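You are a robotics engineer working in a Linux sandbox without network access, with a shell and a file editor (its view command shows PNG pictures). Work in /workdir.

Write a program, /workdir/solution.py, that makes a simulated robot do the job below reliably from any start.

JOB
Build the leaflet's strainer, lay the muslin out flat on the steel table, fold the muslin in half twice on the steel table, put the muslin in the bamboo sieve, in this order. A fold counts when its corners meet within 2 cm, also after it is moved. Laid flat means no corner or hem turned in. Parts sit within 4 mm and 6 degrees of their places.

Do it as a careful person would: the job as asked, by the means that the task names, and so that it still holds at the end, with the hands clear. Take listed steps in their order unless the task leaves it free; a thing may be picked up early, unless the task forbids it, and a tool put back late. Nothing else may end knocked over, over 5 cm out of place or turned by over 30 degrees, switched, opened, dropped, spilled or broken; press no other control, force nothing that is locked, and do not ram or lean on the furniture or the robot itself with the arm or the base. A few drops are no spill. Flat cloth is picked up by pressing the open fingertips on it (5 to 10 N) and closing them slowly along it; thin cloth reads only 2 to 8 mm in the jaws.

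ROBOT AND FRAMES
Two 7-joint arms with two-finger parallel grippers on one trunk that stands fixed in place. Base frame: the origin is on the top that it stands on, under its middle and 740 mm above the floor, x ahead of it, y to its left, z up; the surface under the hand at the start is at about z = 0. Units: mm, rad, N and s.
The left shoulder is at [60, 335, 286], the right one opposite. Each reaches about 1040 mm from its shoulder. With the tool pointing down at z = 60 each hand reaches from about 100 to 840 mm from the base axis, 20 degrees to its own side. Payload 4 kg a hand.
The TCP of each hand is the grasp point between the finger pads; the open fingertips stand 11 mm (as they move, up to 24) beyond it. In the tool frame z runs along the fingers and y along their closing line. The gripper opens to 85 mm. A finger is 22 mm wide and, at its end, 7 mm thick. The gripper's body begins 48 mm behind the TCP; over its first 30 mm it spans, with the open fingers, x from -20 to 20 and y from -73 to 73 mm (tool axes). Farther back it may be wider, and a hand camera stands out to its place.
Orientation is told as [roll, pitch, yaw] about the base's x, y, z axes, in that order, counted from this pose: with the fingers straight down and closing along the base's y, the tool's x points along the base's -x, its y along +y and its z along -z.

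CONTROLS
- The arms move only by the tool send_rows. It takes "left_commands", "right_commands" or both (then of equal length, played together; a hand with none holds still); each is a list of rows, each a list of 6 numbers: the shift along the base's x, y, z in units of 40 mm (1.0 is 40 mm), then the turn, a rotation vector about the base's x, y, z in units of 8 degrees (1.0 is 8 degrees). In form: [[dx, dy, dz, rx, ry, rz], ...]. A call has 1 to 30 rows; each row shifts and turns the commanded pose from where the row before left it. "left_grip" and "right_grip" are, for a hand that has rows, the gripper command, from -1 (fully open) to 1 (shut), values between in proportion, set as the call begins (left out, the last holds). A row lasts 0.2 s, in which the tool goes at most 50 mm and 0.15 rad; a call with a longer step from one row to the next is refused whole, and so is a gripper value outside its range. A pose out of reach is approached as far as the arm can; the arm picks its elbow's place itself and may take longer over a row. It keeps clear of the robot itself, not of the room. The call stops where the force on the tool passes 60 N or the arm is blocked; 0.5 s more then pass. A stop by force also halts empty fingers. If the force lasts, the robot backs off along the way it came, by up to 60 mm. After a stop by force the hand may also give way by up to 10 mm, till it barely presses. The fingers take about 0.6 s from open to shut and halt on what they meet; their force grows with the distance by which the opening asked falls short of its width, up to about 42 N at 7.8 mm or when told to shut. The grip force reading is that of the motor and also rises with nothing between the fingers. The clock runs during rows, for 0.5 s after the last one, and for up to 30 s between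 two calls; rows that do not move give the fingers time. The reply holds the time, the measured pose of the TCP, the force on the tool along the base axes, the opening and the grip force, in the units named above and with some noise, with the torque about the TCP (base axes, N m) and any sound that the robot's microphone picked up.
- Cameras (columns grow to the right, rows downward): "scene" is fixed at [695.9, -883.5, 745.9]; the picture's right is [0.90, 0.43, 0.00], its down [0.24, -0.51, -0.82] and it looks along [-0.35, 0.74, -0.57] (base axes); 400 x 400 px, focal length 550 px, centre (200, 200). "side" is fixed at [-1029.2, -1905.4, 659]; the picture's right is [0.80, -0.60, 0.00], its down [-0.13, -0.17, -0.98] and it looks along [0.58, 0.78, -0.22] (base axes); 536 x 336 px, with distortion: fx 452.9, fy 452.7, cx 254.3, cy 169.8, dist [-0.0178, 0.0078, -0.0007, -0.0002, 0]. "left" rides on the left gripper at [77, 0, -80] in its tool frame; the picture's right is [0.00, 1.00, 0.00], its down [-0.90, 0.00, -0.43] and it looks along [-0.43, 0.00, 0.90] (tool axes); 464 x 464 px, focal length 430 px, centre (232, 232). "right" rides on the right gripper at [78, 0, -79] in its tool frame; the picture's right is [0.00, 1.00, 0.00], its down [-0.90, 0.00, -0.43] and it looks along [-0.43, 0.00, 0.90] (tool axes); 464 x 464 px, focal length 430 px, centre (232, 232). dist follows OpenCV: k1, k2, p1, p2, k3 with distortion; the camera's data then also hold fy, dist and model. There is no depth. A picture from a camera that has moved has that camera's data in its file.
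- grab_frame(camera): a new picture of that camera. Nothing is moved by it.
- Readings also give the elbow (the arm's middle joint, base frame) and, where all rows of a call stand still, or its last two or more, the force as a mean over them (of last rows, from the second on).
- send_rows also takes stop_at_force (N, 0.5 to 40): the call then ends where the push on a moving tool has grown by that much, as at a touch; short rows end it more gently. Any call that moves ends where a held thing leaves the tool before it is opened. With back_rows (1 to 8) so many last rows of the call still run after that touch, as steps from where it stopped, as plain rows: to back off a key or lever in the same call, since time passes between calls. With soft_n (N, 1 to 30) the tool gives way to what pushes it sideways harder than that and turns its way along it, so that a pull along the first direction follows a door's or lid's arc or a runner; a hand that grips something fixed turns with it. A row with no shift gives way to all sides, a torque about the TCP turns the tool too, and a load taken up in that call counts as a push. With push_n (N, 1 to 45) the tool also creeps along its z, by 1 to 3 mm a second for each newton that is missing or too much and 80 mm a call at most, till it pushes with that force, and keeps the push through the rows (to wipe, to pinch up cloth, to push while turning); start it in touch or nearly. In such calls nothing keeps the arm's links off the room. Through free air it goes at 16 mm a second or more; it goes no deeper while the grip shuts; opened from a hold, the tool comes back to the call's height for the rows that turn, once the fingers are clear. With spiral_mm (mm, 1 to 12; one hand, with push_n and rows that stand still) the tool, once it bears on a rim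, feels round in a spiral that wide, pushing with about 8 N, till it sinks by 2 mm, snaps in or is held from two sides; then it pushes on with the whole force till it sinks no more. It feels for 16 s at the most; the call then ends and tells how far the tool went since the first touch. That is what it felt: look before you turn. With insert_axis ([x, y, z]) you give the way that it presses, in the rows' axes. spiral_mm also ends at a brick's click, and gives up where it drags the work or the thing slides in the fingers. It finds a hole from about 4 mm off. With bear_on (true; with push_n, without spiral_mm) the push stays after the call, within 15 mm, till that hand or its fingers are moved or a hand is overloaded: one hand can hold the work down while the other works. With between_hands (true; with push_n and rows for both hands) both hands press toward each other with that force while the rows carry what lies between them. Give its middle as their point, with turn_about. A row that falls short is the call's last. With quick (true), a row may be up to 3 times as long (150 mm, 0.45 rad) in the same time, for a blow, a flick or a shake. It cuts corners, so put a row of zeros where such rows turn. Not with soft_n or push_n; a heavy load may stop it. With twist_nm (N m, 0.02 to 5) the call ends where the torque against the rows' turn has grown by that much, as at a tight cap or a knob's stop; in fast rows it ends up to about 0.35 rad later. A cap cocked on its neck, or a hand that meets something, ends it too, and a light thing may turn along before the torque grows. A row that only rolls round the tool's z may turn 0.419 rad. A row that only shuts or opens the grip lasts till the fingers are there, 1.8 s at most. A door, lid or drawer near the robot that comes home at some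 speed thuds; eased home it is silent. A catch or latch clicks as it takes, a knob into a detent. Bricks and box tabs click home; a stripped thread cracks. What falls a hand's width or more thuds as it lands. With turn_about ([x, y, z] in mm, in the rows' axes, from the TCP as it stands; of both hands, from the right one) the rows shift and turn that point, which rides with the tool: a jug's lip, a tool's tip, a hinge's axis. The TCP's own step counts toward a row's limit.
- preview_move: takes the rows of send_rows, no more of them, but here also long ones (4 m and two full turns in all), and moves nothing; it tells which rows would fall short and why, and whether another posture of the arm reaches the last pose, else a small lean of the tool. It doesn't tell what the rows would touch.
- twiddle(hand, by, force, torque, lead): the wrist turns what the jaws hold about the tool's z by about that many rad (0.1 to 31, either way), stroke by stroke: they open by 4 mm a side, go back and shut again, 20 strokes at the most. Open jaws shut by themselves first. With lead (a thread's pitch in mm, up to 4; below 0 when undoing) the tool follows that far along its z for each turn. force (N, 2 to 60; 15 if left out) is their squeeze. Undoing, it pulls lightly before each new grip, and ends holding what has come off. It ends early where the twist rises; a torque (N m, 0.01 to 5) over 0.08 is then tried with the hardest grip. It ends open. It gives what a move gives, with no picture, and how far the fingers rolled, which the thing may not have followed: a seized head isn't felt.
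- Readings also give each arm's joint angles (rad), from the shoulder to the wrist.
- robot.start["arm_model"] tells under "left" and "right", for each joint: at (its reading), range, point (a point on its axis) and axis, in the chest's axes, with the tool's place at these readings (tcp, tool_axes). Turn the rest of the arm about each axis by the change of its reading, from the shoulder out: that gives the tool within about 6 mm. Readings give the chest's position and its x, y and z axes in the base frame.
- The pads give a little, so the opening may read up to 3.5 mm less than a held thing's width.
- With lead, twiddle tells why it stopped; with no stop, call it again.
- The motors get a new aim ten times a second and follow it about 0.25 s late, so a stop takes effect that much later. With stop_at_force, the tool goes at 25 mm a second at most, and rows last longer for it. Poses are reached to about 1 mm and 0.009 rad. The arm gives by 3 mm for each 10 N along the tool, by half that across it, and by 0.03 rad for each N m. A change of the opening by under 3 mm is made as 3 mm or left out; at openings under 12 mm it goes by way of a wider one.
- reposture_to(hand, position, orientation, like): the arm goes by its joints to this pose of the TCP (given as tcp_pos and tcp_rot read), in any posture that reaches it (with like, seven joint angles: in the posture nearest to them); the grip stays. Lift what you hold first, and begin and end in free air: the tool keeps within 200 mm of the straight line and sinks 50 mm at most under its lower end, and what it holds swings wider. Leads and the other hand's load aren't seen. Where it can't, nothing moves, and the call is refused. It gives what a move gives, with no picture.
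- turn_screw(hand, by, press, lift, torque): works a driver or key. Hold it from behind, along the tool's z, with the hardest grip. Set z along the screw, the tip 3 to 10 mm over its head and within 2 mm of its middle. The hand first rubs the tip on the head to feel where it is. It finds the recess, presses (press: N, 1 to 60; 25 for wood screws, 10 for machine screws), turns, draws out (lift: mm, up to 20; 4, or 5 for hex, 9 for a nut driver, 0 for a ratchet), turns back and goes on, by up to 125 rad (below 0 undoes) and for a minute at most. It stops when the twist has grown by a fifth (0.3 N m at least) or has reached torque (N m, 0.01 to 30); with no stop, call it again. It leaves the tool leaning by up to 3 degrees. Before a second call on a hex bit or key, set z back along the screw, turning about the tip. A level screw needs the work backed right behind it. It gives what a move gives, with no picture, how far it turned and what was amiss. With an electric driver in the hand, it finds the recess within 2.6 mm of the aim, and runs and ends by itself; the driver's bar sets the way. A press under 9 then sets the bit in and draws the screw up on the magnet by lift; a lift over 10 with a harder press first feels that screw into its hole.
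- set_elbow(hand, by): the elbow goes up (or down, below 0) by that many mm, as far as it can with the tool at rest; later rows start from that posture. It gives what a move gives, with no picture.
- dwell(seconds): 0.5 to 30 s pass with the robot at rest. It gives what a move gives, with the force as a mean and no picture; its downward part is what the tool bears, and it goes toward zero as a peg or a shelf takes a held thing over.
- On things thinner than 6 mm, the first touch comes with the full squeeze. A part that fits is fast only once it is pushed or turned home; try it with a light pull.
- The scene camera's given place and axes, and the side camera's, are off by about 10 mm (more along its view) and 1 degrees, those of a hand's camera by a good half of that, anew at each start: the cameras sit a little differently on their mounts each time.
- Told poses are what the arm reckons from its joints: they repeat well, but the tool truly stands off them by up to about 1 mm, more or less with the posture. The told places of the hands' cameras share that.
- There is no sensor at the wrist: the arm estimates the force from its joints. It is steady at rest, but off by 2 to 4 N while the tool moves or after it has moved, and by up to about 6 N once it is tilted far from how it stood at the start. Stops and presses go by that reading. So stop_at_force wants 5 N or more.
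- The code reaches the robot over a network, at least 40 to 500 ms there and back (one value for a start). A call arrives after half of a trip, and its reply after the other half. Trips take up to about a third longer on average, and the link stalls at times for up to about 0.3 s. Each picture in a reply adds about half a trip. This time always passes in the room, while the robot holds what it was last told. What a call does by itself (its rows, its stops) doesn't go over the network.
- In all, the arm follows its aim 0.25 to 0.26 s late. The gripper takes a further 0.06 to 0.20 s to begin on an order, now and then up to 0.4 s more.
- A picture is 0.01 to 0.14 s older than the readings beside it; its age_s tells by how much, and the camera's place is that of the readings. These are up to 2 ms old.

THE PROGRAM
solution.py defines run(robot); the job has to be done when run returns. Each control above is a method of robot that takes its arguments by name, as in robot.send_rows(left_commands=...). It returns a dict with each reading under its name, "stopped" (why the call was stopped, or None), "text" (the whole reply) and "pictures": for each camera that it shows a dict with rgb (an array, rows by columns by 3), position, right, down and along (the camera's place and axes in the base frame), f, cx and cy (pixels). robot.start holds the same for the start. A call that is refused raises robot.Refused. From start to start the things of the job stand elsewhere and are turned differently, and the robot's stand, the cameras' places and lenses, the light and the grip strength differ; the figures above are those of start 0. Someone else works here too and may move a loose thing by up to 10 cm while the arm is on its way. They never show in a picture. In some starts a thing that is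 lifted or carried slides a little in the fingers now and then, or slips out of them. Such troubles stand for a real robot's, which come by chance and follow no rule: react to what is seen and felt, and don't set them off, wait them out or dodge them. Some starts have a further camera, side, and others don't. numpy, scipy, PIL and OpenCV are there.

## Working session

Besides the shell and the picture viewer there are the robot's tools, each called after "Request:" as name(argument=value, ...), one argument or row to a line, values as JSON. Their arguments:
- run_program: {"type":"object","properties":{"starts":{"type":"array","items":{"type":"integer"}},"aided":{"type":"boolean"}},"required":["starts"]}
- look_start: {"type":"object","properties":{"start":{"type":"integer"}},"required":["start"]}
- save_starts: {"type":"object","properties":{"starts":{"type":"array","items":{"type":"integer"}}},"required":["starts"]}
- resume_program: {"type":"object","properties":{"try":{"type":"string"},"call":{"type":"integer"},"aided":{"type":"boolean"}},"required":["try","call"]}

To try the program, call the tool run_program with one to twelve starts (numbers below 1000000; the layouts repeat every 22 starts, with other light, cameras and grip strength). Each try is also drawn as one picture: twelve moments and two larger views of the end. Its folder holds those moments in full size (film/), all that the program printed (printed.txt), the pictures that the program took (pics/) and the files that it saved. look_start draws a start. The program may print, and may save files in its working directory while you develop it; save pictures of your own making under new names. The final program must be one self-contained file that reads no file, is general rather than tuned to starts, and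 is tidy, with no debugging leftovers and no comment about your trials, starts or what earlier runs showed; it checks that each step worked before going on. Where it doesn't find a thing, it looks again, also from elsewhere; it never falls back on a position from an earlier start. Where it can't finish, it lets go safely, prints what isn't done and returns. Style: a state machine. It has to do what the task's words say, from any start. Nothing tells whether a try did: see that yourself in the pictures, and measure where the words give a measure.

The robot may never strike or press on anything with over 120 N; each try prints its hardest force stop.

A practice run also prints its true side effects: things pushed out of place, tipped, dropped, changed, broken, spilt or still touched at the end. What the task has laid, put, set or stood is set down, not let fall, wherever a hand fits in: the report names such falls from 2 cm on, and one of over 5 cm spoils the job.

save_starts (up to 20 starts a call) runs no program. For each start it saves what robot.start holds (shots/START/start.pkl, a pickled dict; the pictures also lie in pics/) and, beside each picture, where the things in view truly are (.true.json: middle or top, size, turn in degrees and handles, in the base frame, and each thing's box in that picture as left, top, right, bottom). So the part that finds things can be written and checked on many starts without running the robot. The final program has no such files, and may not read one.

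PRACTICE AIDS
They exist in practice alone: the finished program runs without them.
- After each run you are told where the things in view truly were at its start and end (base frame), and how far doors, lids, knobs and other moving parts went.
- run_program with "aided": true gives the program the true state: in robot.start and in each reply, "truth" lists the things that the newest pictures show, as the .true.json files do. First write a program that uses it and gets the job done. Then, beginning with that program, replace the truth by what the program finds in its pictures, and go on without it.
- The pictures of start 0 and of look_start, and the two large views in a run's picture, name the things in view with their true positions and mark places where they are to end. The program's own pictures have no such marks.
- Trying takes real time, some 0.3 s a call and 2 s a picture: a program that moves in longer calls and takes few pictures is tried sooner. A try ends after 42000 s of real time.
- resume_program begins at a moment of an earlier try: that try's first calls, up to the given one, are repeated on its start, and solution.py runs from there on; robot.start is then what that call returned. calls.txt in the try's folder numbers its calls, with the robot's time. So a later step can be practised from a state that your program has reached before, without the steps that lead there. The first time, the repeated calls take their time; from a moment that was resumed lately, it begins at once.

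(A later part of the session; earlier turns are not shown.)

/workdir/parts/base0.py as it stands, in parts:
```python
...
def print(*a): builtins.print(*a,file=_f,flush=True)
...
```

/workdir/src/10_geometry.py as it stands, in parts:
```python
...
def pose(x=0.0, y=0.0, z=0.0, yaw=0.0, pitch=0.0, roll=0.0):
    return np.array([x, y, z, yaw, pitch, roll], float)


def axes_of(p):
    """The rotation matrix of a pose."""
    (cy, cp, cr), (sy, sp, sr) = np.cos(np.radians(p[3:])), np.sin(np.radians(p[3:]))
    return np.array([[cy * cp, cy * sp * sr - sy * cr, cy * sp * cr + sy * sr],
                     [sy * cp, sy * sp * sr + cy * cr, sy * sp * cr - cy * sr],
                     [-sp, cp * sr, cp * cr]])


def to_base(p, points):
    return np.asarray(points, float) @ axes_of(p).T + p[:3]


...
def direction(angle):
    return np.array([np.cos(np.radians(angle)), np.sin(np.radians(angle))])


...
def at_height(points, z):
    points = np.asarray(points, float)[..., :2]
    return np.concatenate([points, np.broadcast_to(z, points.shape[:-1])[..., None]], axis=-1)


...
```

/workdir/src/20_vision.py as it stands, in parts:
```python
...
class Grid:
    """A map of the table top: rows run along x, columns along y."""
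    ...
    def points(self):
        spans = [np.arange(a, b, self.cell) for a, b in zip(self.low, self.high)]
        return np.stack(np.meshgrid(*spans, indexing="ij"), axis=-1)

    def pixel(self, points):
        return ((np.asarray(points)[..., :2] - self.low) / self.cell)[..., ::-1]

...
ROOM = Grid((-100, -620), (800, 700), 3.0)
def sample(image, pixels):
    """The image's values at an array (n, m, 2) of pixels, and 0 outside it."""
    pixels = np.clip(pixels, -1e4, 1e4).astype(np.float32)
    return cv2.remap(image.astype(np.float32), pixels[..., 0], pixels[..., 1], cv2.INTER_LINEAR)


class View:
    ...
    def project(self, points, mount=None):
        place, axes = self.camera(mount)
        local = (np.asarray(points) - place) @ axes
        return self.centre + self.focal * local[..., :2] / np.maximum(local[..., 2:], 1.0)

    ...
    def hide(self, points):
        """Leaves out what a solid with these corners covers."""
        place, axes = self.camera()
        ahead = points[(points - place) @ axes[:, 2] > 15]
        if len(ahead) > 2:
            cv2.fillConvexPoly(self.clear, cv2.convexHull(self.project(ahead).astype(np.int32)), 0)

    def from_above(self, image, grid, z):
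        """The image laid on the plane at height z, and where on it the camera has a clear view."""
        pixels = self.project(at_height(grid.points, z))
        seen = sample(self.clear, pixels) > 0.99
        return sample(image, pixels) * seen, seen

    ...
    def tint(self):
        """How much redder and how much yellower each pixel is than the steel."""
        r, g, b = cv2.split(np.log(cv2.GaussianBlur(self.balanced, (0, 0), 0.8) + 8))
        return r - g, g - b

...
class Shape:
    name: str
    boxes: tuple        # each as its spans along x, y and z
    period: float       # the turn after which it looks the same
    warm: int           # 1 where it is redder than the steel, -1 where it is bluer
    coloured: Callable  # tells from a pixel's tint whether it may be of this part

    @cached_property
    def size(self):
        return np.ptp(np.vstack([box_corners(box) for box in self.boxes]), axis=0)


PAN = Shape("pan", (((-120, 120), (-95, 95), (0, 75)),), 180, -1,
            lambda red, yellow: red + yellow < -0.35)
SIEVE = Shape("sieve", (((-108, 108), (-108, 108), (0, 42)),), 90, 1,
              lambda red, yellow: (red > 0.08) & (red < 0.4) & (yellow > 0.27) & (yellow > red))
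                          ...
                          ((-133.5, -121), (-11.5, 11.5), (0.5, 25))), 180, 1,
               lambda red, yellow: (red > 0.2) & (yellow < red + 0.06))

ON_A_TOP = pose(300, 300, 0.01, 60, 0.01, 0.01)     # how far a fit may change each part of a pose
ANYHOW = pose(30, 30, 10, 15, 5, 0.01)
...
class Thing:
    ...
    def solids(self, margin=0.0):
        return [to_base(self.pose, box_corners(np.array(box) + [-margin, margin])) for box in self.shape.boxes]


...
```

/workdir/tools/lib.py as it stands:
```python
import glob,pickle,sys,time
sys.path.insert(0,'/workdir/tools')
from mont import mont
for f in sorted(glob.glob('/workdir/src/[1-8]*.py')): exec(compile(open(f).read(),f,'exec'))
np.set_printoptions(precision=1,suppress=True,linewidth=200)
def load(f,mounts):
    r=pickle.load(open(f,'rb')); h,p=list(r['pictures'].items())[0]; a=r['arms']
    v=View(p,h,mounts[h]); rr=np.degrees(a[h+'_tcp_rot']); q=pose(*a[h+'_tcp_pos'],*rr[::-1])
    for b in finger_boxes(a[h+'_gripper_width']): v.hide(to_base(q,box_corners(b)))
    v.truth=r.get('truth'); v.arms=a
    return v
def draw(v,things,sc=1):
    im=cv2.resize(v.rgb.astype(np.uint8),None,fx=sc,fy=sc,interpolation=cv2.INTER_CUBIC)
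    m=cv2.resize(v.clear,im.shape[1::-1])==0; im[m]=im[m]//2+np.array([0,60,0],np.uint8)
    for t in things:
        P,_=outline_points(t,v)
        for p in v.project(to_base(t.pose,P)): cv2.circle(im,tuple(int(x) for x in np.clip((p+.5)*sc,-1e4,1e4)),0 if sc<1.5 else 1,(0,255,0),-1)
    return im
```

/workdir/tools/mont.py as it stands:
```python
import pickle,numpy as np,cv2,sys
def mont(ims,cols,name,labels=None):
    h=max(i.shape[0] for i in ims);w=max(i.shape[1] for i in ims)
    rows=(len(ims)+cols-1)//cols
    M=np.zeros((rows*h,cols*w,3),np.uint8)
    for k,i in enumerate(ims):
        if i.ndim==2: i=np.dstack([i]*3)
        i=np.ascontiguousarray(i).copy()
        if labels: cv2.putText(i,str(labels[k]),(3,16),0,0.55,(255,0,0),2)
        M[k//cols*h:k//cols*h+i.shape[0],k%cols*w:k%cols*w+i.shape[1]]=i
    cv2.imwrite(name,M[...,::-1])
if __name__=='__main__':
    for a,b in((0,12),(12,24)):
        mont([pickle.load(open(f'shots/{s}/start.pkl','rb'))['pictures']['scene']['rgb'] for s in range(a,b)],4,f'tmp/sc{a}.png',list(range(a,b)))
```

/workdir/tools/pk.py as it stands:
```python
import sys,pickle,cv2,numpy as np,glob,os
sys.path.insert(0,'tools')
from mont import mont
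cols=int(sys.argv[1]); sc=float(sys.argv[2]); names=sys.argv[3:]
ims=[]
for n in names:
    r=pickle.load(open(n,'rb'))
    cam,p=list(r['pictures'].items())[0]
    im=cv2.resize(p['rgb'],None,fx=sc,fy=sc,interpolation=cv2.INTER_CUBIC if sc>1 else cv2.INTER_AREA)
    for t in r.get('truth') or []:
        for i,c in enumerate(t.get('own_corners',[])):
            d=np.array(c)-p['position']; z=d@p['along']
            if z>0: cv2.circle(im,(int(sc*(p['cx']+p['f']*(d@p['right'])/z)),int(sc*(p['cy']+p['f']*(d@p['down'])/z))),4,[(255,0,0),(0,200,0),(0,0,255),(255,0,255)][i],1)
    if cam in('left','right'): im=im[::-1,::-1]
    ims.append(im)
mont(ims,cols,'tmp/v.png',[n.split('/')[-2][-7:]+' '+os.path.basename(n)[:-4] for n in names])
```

View /workdir/tmp/v.png

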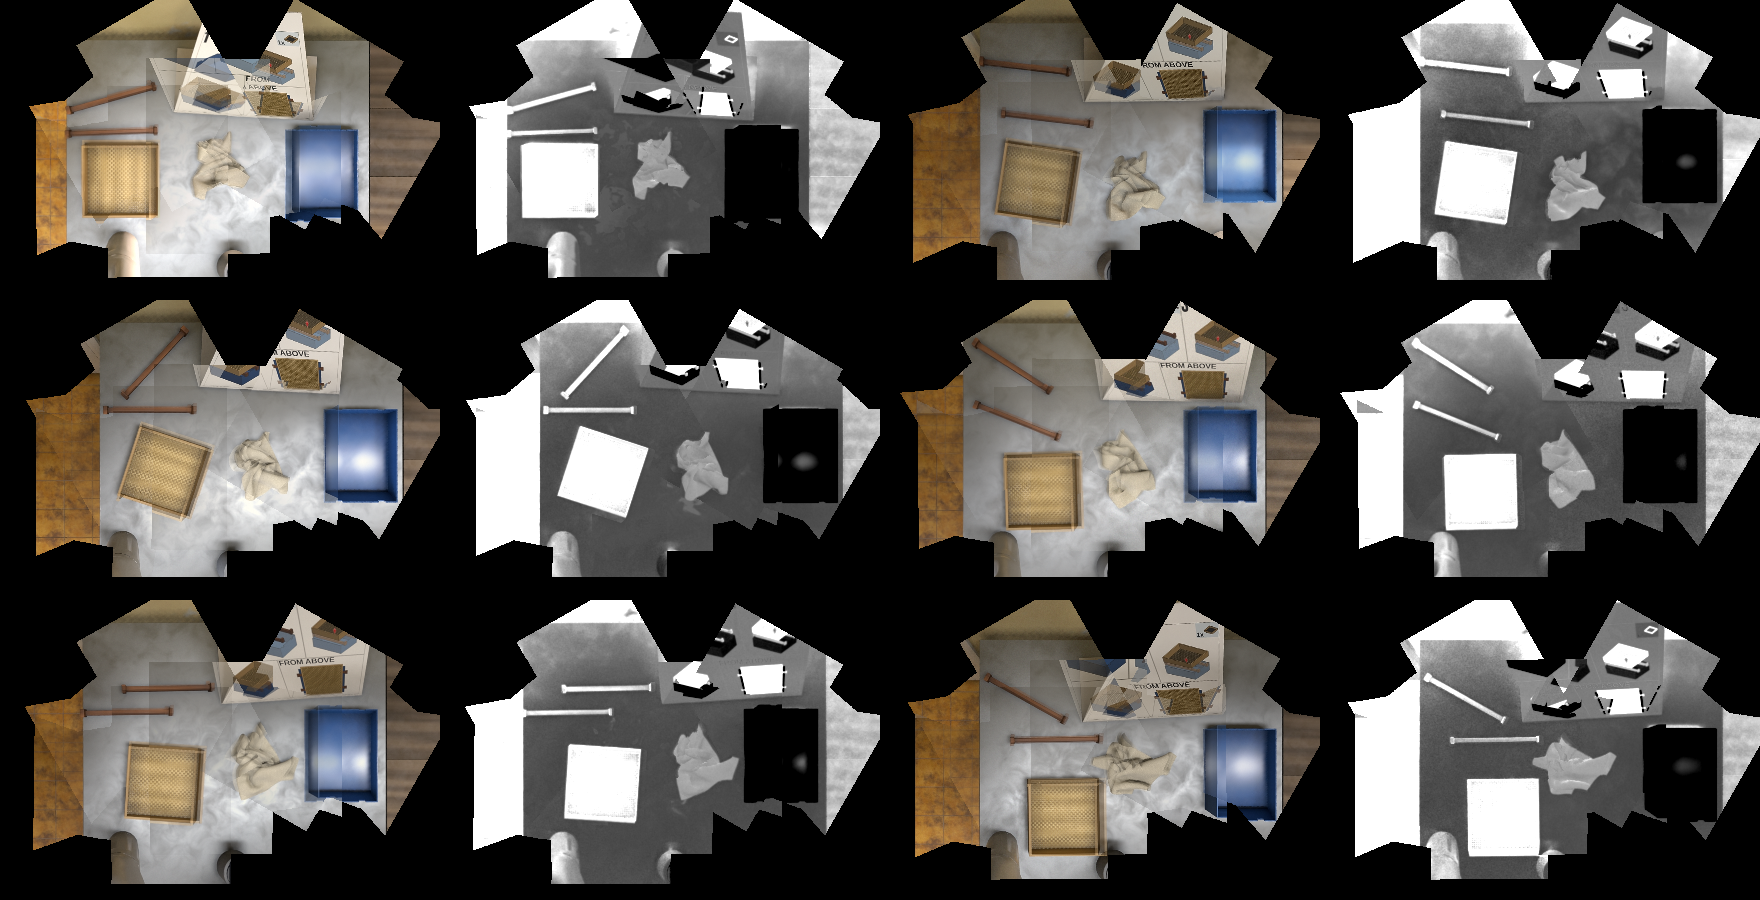

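```bash
cd /workdir && df -h . | tail -1; du -sh runs; ls runs/008_start9/pics | head -8; head -8 runs/008_start9/calls.txt | cut -c1-200; cat >> src/20_vision.py <<'E'


# ---------------------------------------------------------------- the room

def mapped(views, image_of, grid=ROOM):
    """The mean of image_of(view) over the views, on the table top."""
    maps = [view.from_above(image_of(view), grid, 0.0) for view in views]
    return sum(m for m, _ in maps) / np.maximum(sum(seen * 1 for _, seen in maps), 1)


def find_leaflet(views):
    """The pose of the leaflet's foot: a straight step from steel to paper, as long as it is wide."""
    steps, count = np.zeros((2,) + ROOM.points.shape[:2], np.float32)
    for view in views:
        (red, seen), (yellow, _) = (view.from_above(t, ROOM, 0.0) for t in view.tint)
        pale = seen & (np.abs(red) < 0.13) & (np.abs(yellow) < 0.22)
        both = np.roll(pale, 2, 0) & np.roll(pale, -2, 0)
        steps += np.clip((np.roll(red, -2, 0) - np.roll(red, 2, 0)) / 0.025, -1, 1) * both
        count += both
    steps = cv2.GaussianBlur(steps / np.maximum(count, 1), (0, 0), 0.8)
    offsets, best = Grid((-270, -270), (271, 271), ROOM.cell).points, (0.35, None)
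    for yaw in np.arange(-40, 40.1, 1.0):
        depth, side = np.moveaxis(np.abs(offsets @ axes_of(pose(yaw=yaw))[:2, :2]), -1, 0)
        line, ends = (depth < 3) & (side < LEAFLET_WIDTH / 2), (depth < 3) & (side < LEAFLET_WIDTH / 2 + 50)
        score = cv2.filter2D(steps, -1, (2.0 * line - ends) / line.sum(), borderType=cv2.BORDER_CONSTANT)
        if score.max() > best[0]:
            best = score.max(), pose(*ROOM.points[np.unravel_index(score.argmax(), score.shape)], 0, yaw)
    return best[1]


def find_table(views):
    """The steel top's far edge (x), and its right and its left edge (y)."""
    steel = mapped(views, lambda v: (np.abs(v.tint[0]) < 0.07) & (np.abs(v.tint[1]) < 0.24)) > 0.4
    steel = cv2.morphologyEx(steel.astype(np.uint8), cv2.MORPH_OPEN, np.ones((4, 4), np.uint8))
    _, labels, stats, _ = cv2.connectedComponentsWithStats(steel)
    if len(stats) < 2:
        return None
    steel = labels == 1 + stats[1:, cv2.CC_STAT_AREA].argmax()
    xs, ys = ROOM.points[steel.sum(axis=1) > 20, 0, 0], ROOM.points[0, steel.sum(axis=0) > 20, 1]
    return (xs.max(), ys.min(), ys.max()) if len(xs) and len(ys) else None
E
sed -i 's/^ON_A_TOP = /LEAFLET_WIDTH = 420\n\nON_A_TOP = /' src/20_vision.py
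cat > tools/t2.py <<'E'
exec(open('/workdir/tools/lib.py').read())
for s in (1,2,3,7,9,12,14,15,17,20):
    d=f'runs/008_start{s}/'; mounts=pickle.load(open(d+'mounts.pk','rb'))
    V=[load(d+n+'.pkl',mounts) for n in ('s0','s1','s2','s3')]
    T={t['name']:t for t in pickle.load(open(d+'start.pkl','rb'))['truth']}
    L=T['strainer leaflet']; y=L['yaw']+90; foot=np.array(L['centre'][:2])-96.5*direction(y); tb=T['steel table']['top']
    t=time.time(); f=find_leaflet(V)
    print(s,None if f is None else (f[:2]-foot,f[3]-y),np.array(find_table(V))-[tb[0]+405,tb[1]-449.5,tb[1]+449.5],'%.1f'%(time.time()-t))
E
python3 tools/t2.py
```

```text
/dev/vda        252G  1.8G   80G   3% /
309M	runs
000_left.json
000_left.png
000_right.json
000_right.png
000_scene.json
000_scene.png
000_side.json
000_side.png
1 4.3 s reposture_to
2 8.1 s reposture_to
3 8.4 s grab_frame
4 8.8 s grab_frame
5 11.3 s send_rows
6 11.6 s grab_frame
7 12.1 s grab_frame
8 15.0 s send_rows
1 (array([0.4, 2.9]), np.float64(-1.0)) [62.  -3.5  3.5] 1.3Traceback (most recent call last):
  File "/workdir/tools/t2.py", line 6, in <module>
    L=T['strainer leaflet']; y=L['yaw']+90; foot=np.array(L['centre'][:2])-96.5*direction(y); tb=T['steel table']['top']
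                                                                                                 ~^^^^^^^^^^^^^^^
KeyError: 'steel table'
```

```bash
cd /workdir && sed -i "s/tb=T\['steel table'\]\['top'\]/tb=np.array(T['blue syrup pan']['centre'])+[-20,316,0]/" tools/t2.py && python3 tools/t2.py
```

```text
1 (array([0.4, 2.9]), np.float64(-1.0)) [62.  -3.5  3.5] 1.3
2 (array([1.1, 2.6]), np.float64(0.0)) [48.  -2.5  4.5] 1.4
3 (array([ 3.5, 49.7]), np.float64(-1.0)) [39.  -2.5  4.5] 1.4
7 (array([0.5, 0.3]), np.float64(0.0)) [42.  -1.5  5.5] 1.3
9 (array([ 3.4, -1.1]), np.float64(0.0)) [ 6.  -2.5  4.5] 1.1
12 (array([ 0.5, -1.7]), np.float64(0.0)) [33.  -1.5  5.5] 1.4
14 (array([0.5, 0.3]), np.float64(0.0)) [45.  -1.5  5.5] 1.2
15 (array([2.5, 0. ]), np.float64(0.0)) [36.  -2.5  4.5] 1.4
17 (array([ 2.3, -3.3]), np.float64(0.0)) [39.  -1.5  5.5] 1.4
20 (array([ 1.4, -1.9]), np.float64(0.0)) [98.  -2.5  4.5] 1.2
```

```bash
cd /workdir && python3 - <<'E'
s=open('src/20_vision.py').read()
a=s.index('def find_leaflet'); b=s.index('def find_table')
s=s[:a]+'''def paper_edge(views, inside, outside):
    """From -1 to 1: how clearly the points inside have the paper's tint and those outside the steel's."""
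    steps, count = 0.0, 0
    for view in views:
        red, yellow = view.tint
        pale = (view.clear > 0) & (np.abs(red) < 0.13) & (np.abs(yellow) < 0.26)
        a, b = view.project(inside), view.project(outside)
        both = sample(pale, a) * sample(pale, b) > 0.99
        steps, count = steps + both * np.clip((sample(red, a) - sample(red, b)) / 0.025, -1, 1), count + both
    return steps / np.maximum(count, 1)


def find_leaflet(views):
    """The leaflet's face: its foot is a long straight edge on the table, and its sides lean back."""
    half, table = LEAFLET.size[1] / 2, at_height(ROOM.points, 0.0)
    steps = cv2.GaussianBlur(paper_edge(views, table + [6, 0, 0], table - [6, 0, 0]), (0, 0), 0.8)
    offsets, feet = Grid((-240, -240), (241, 241), ROOM.cell).points, []
    for yaw in np.arange(-40, 40.1, 1.0):
        line = (np.abs(offsets @ axes_of(pose(yaw=yaw))[:2, :2]) < [3, half]).all(axis=-1)
        score = cv2.filter2D(steps, -1, line / line.sum(), borderType=cv2.BORDER_CONSTANT)
        place = ROOM.points[np.unravel_index(score.argmax(), score.shape)]
        feet.append((score.max(), pose(*place, 0, yaw, LEAFLET_LEAN)))
    score, face = max(feet, key=lambda foot: foot[0])
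    if score < 0.4:
        return None
    shifts, sides = np.arange(-100, 101, 2.0), 0.0
    for side in (-1, 1):
        edges = np.stack(np.broadcast_arrays(0.0, side * half + shifts[:, None], np.arange(5, 250, 4)), axis=-1)
        sides += paper_edge(views, to_base(face, edges - [0, 5 * side, 0]), to_base(face, edges + [0, 5 * side, 0]))
    face[:3] = to_base(face, [0, shifts[np.convolve(sides.sum(axis=1), np.ones(5), "same").argmax()], 0])
    return Thing(LEAFLET, face)


'''+s[b:]
s=s.replace('LEAFLET_WIDTH = 420\n','''LEAFLET = Shape("leaflet", (((0, 150), (-210, 210), (0, 297)),), 360)
LEAFLET_LEAN = 27
''').replace('red + 0.06))\n\nLEAFLET','red + 0.06))\nLEAFLET')
s=s.replace('''    boxes: tuple        # each as its spans along x, y and z
    period: float       # the turn after which it looks the same
    warm: int           # 1 where it is redder than the steel, -1 where it is bluer
    coloured: Callable  # tells from a pixel's tint whether it may be of this part
''','''    boxes: tuple               # each as its spans along x, y and z
    period: float              # the turn after which it looks the same
    warm: int = 1              # 1 where it is redder than the steel, -1 where it is bluer
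    coloured: Callable = None  # tells from a pixel's tint whether it may be of this part
''')
s=s.replace('(((0, 150), (-210, 210), (0, 297)),)','(((0, 8), (-210, 210), (0, 297)), ((0, 165), (-200, 200), (90, 150)))').replace('(90, 150))), 360)','(90, 150))), 360)')
open('src/20_vision.py','w').write(s)
s=open('tools/t2.py').read()
s=s.replace("f=find_leaflet(V)","f=find_leaflet(V); [v.hide(f.solids(8)[0]) for v in V]; f=f.pose")
open('tools/t2.py','w').write(s)
E
python3 tools/t2.py; python3 tools/pk.py 3 1 runs/008_start{3,20,17}/s{0,1}.pkl
```

```text
1 (array([ -0.7, -13. ]), np.float64(-1.0)) [  5.  230.5   3.5] 1.3
2 (array([1. , 0.6]), np.float64(0.0)) [ 3.  -2.5  4.5] 1.2Traceback (most recent call last):
  File "/workdir/tools/t2.py", line 7, in <module>
    t=time.time(); f=find_leaflet(V); [v.hide(f.solids(8)[0]) for v in V]; f=f.pose
                                              ^^^^^^^^
AttributeError: 'NoneType' object has no attribute 'solids'
```

View /workdir/tmp/v.png

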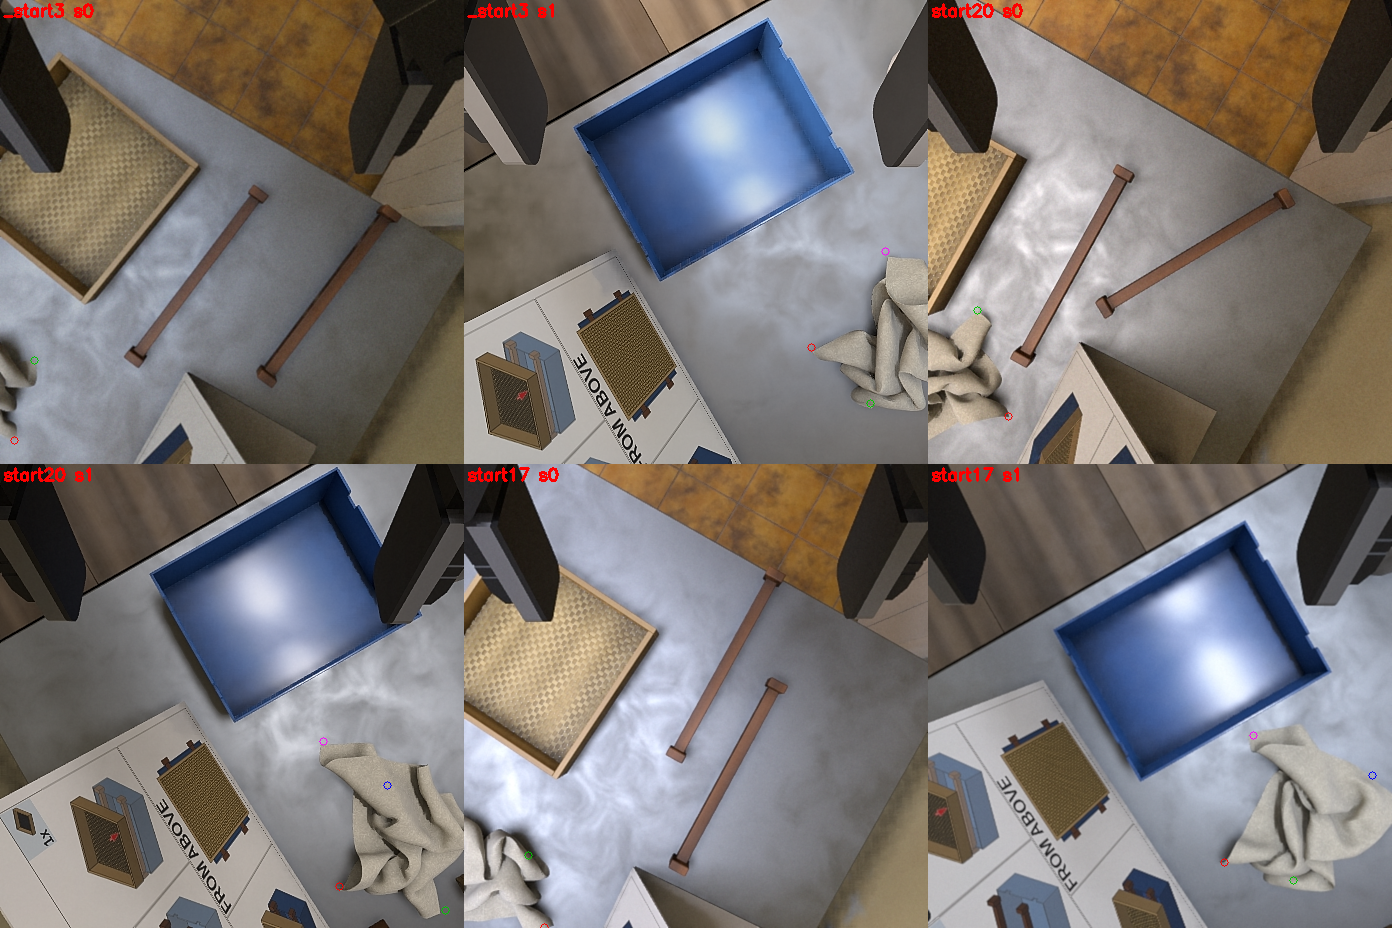

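```bash
cd /workdir && cat > tools/t3.py <<'E'
exec(open('/workdir/tools/lib.py').read())
acc=0;n=0
for s in (1,2,3,7,9,12,14,15,17,20):
    d=f'runs/008_start{s}/'; mounts=pickle.load(open(d+'mounts.pk','rb'))
    V=[load(d+k+'.pkl',mounts) for k in ('s0','s1','s2','s3')]
    T={t['name']:t for t in pickle.load(open(d+'start.pkl','rb'))['truth']}
    L=T['strainer leaflet']; y=L['yaw']+90; foot=np.array(L['centre'][:2])-96.5*direction(y)
    P=to_base(pose(*foot,0,y,27),np.stack(np.broadcast_arrays(0.,np.arange(240,-240,-.5),np.arange(320,-20,-.5)[:,None]),-1))
    for v in V:
        px=v.project(P); k=sample(v.clear,px)>.99; acc=acc+sample(v.balanced,px)*k[...,None]; n=n+k
im=np.clip(acc/np.maximum(n,1)[...,None],0,255).astype(np.uint8)
for u in range(-200,201,50):
    for w in range(0,301,50): cv2.circle(im,(2*(240-u),2*(320-w)),3,(255,0,0),-1)
mont([im],1,'tmp/v.png')
E
python3 tools/t3.py
```

```text
(no output)
```

View /workdir/tmp/v.png

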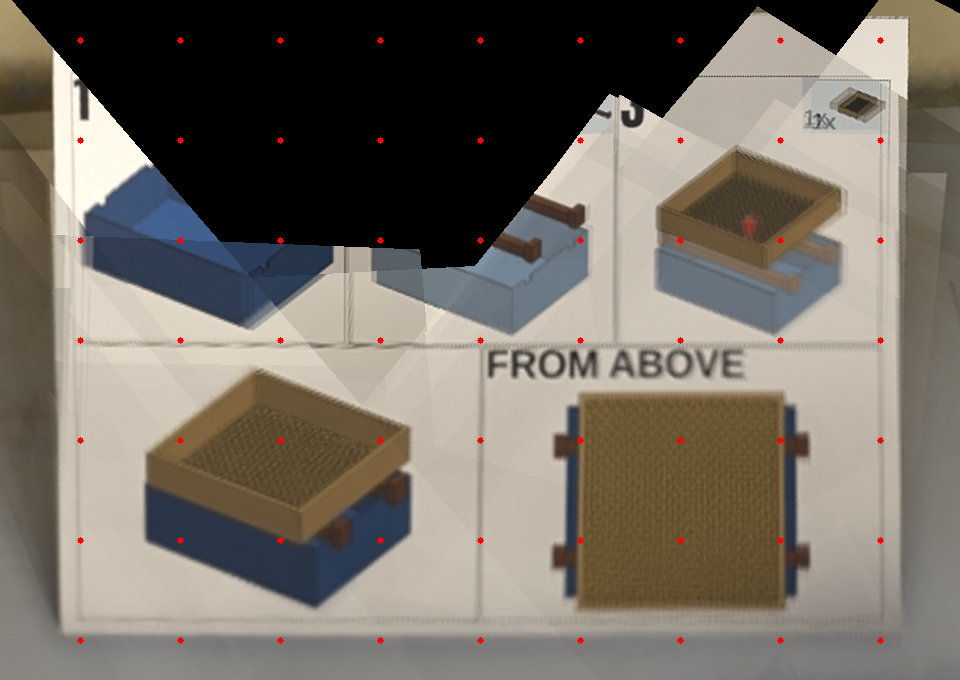

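```bash
cd /workdir && python3 - <<'E'
s=open('src/20_vision.py').read()
a=s.index('def mapped'); 
s=s[:a]+'''def pale(red, yellow):
    return (np.abs(red) < 0.12) & (np.abs(yellow) < 0.22)


# Rows across the leaflet's lower drawings: how far up its face, from where to where, and the colour.
LEAFLET_PRINT = (
    (10, -200, 200, pale), (22, -148, -52, SIEVE.coloured), (25, 110, 200, pale), (44, 85, 148, PAN.coloured),
    (70, -205, -162, pale), (70, -148, -52, SIEVE.coloured), (70, -40, 30, pale), (70, 70, 135, SIEVE.coloured),
    (90, 42, 162, SIEVE.coloured), (90, 170, 205, pale), (114, -148, -52, SIEVE.coloured),
    (114, 65, 130, SIEVE.coloured), (134, 10, 200, pale))


def mapped(views, coloured, z=0.0):
    """For each place at height z, the share of the views of it that show this colour."""
    maps = [view.from_above(coloured(*view.tint), ROOM, z) for view in views]
    return sum(colour for colour, _ in maps) / np.maximum(sum(np.float32(seen) for _, seen in maps), 1)


def find_leaflet(views):
    """The leaflet, by its drawings."""
    maps = [mapped(views, coloured, up * np.cos(np.radians(LEAFLET_LEAN))) for up, _, _, coloured in LEAFLET_PRINT]
    offsets = Grid((-240, -240), (241, 241), ROOM.cell)
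    best, leaflet = 0.7 * len(maps), None
    for yaw in np.arange(-30, 30.1, 1.5):
        face, score = pose(yaw=yaw, pitch=LEAFLET_LEAN), 0.0
        for colour, (up, start, end, _) in zip(maps, LEAFLET_PRINT):
            a, b = np.round(offsets.pixel(to_base(face, [[0, start, up], [0, end, up]]))).astype(int)
            row = cv2.line(np.zeros(offsets.points.shape[:2], np.float32), a, b, 1.0)
            score = score + cv2.filter2D(colour, -1, row / row.sum(), borderType=cv2.BORDER_CONSTANT)
        score = cv2.GaussianBlur(score, (0, 0), 1)
        if score.max() > best:
            face[:2] = ROOM.points[np.unravel_index(score.argmax(), score.shape)]
            best, leaflet = score.max(), Thing(LEAFLET, face)
    return leaflet


def find_table(views):
    """The steel top's far edge (x), and its right and its left edge (y)."""
    steel = mapped(views, lambda red, yellow: (np.abs(red) < 0.07) & (np.abs(yellow) < 0.24)) > 0.4
    steel = cv2.morphologyEx(steel.astype(np.uint8), cv2.MORPH_OPEN, np.ones((6, 6), np.uint8))
    xs, ys = ROOM.points[steel.sum(axis=1) > 25, 0, 0], ROOM.points[0, steel.sum(axis=0) > 25, 1]
    return (xs.max(), ys.min(), ys.max()) if len(xs) and len(ys) else None
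'''
s=s.replace('LEAFLET_LEAN = 27','LEAFLET_LEAN = 26').replace('((0, 165), (-200, 200), (90, 150))','((0, 165), (-160, 160), (90, 200))')
open('src/20_vision.py','w').write(s)
E
python3 tools/t2.py
```

```text
1 (array([ 0.4, -0.1]), np.float64(0.0)) [ 5.  -3.5  3.5] 6.4
2 (array([ 1.1, -0.4]), np.float64(0.5)) [ 0.  -2.5  4.5] 6.4
3 (array([ 0.5, -1.3]), np.float64(0.5)) [-12.   -2.5   4.5] 5.8
7 (array([0.5, 0.3]), np.float64(-0.5)) [ 3.  -1.5  5.5] 6.1
9 (array([ 0.4, -1.1]), np.float64(0.0)) [6.  0.5 4.5] 6.3
12 (array([-2.5, -1.7]), np.float64(2.5)) [ 3.  -1.5  5.5] 5.8
14 (array([0.5, 0.3]), np.float64(1.0)) [ 3.  -1.5  5.5] 6.3
15 (array([-0.5, -3. ]), np.float64(1.5)) [-6.  -2.5  4.5] 6.5
17 (array([ 2.3, -0.3]), np.float64(0.5)) [ 6.  -1.5  2.5] 6.9
20 (array([1.4, 1.1]), np.float64(0.0)) [ 5.  -2.5  4.5] 5.6
```

```bash
cd /workdir && python3 - <<'E'
import pickle
for s in (0,5,11,23,31):
    r=pickle.load(open(f'shots/{s}/start.pkl','rb')); print(r['chest position'],r['chest axes'],r['arm_model']['left']['point'][:2],r['left_tcp_pos'],r['right_tcp_pos'],r['left_joint angles'][6],r['right_joint angles'][6])
print([k for k in r])
E
grep -h "!" runs/00[4-8]*/log.txt | cut -c1-330 | sort | uniq | awk 'NR%6==0' | head -24
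```

```text
[0.0, 0.1, 285.8] [[1.0, 0.0004, 0.0], [-0.0004, 1.0, 0.0], [0.0, 0.0, 1.0]] [[60.0, 330.0, -128.3], [59.9, 335.4, 0.0]] [437.0, 141.5, 294.9] [358.6, -112.9, 359.9] 2.454 2.449
[-0.1, 0.1, 285.7] [[1.0, 0.0, 0.0], [0.0, 1.0, 0.0], [0.0, 0.0, 1.0]] [[60.0, 330.0, -128.3], [58.4, 335.1, 0.0]] [480.7, 253.7, 297.1] [440.2, -131.9, 346.6] 2.728 2.498
[0.1, 0.0, 285.6] [[1.0, 0.0, 0.0], [0.0, 1.0, 0.0], [0.0, 0.0, 1.0]] [[60.0, 330.0, -128.3], [62.5, 334.8, 0.0]] [538.2, 413.4, 259.3] [442.7, -125.4, 280.7] -2.442 2.416
[-0.2, 0.0, 285.8] [[1.0, 0.0, 0.0], [0.0, 1.0, 0.0], [0.0, 0.0, 1.0]] [[60.0, 330.0, -128.3], [61.3, 335.2, 0.0]] [409.4, 488.2, 353.6] [375.0, 28.3, 356.8] -2.536 2.292
[-0.1, 0.1, 285.9] [[1.0, 0.0, 0.0], [0.0, 1.0, 0.0], [0.0, 0.0, 1.0]] [[60.0, 330.0, -128.3], [59.5, 335.4, 0.0]] [410.1, 207.8, 324.6] [423.3, -179.9, 310.7] 2.707 2.45
['stopped', 'text', 't', 'left_tcp_pos', 'left_tcp_rot', 'left_contact_force', 'left_torque', 'left_gripper_width', 'left_gripper_force', 'left_joint angles', 'left_elbow', 'right_tcp_pos', 'right_tcp_rot', 'right_contact_force', 'right_torque', 'right_gripper_width', 'right_gripper_force', 'right_joint angles', 'right_elbow', 'chest position', 'chest axes', 'pictures', 'arm_model']
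   ! 27 ["stopped in row 11 (right hand): the force on the tool changed by as much as was asked; the commanded pose now lies on the row's line, as far along as the tool got"]
   ! 37 ['right hand out of reach, approached as far as the arm can: row 1 (row 1: the arm would meet the other arm; short by 11.0 mm and 0.0 rad)']
   ! 52 ["stopped in row 5 (right hand): the force on the tool changed by as much as was asked; the commanded pose now lies on the row's line, as far along as the tool got"]
   ! 60 ["stopped in row 5 (left hand): the force on the tool changed by as much as was asked; the commanded pose now lies on the row's line, as far along as the tool got"]
```

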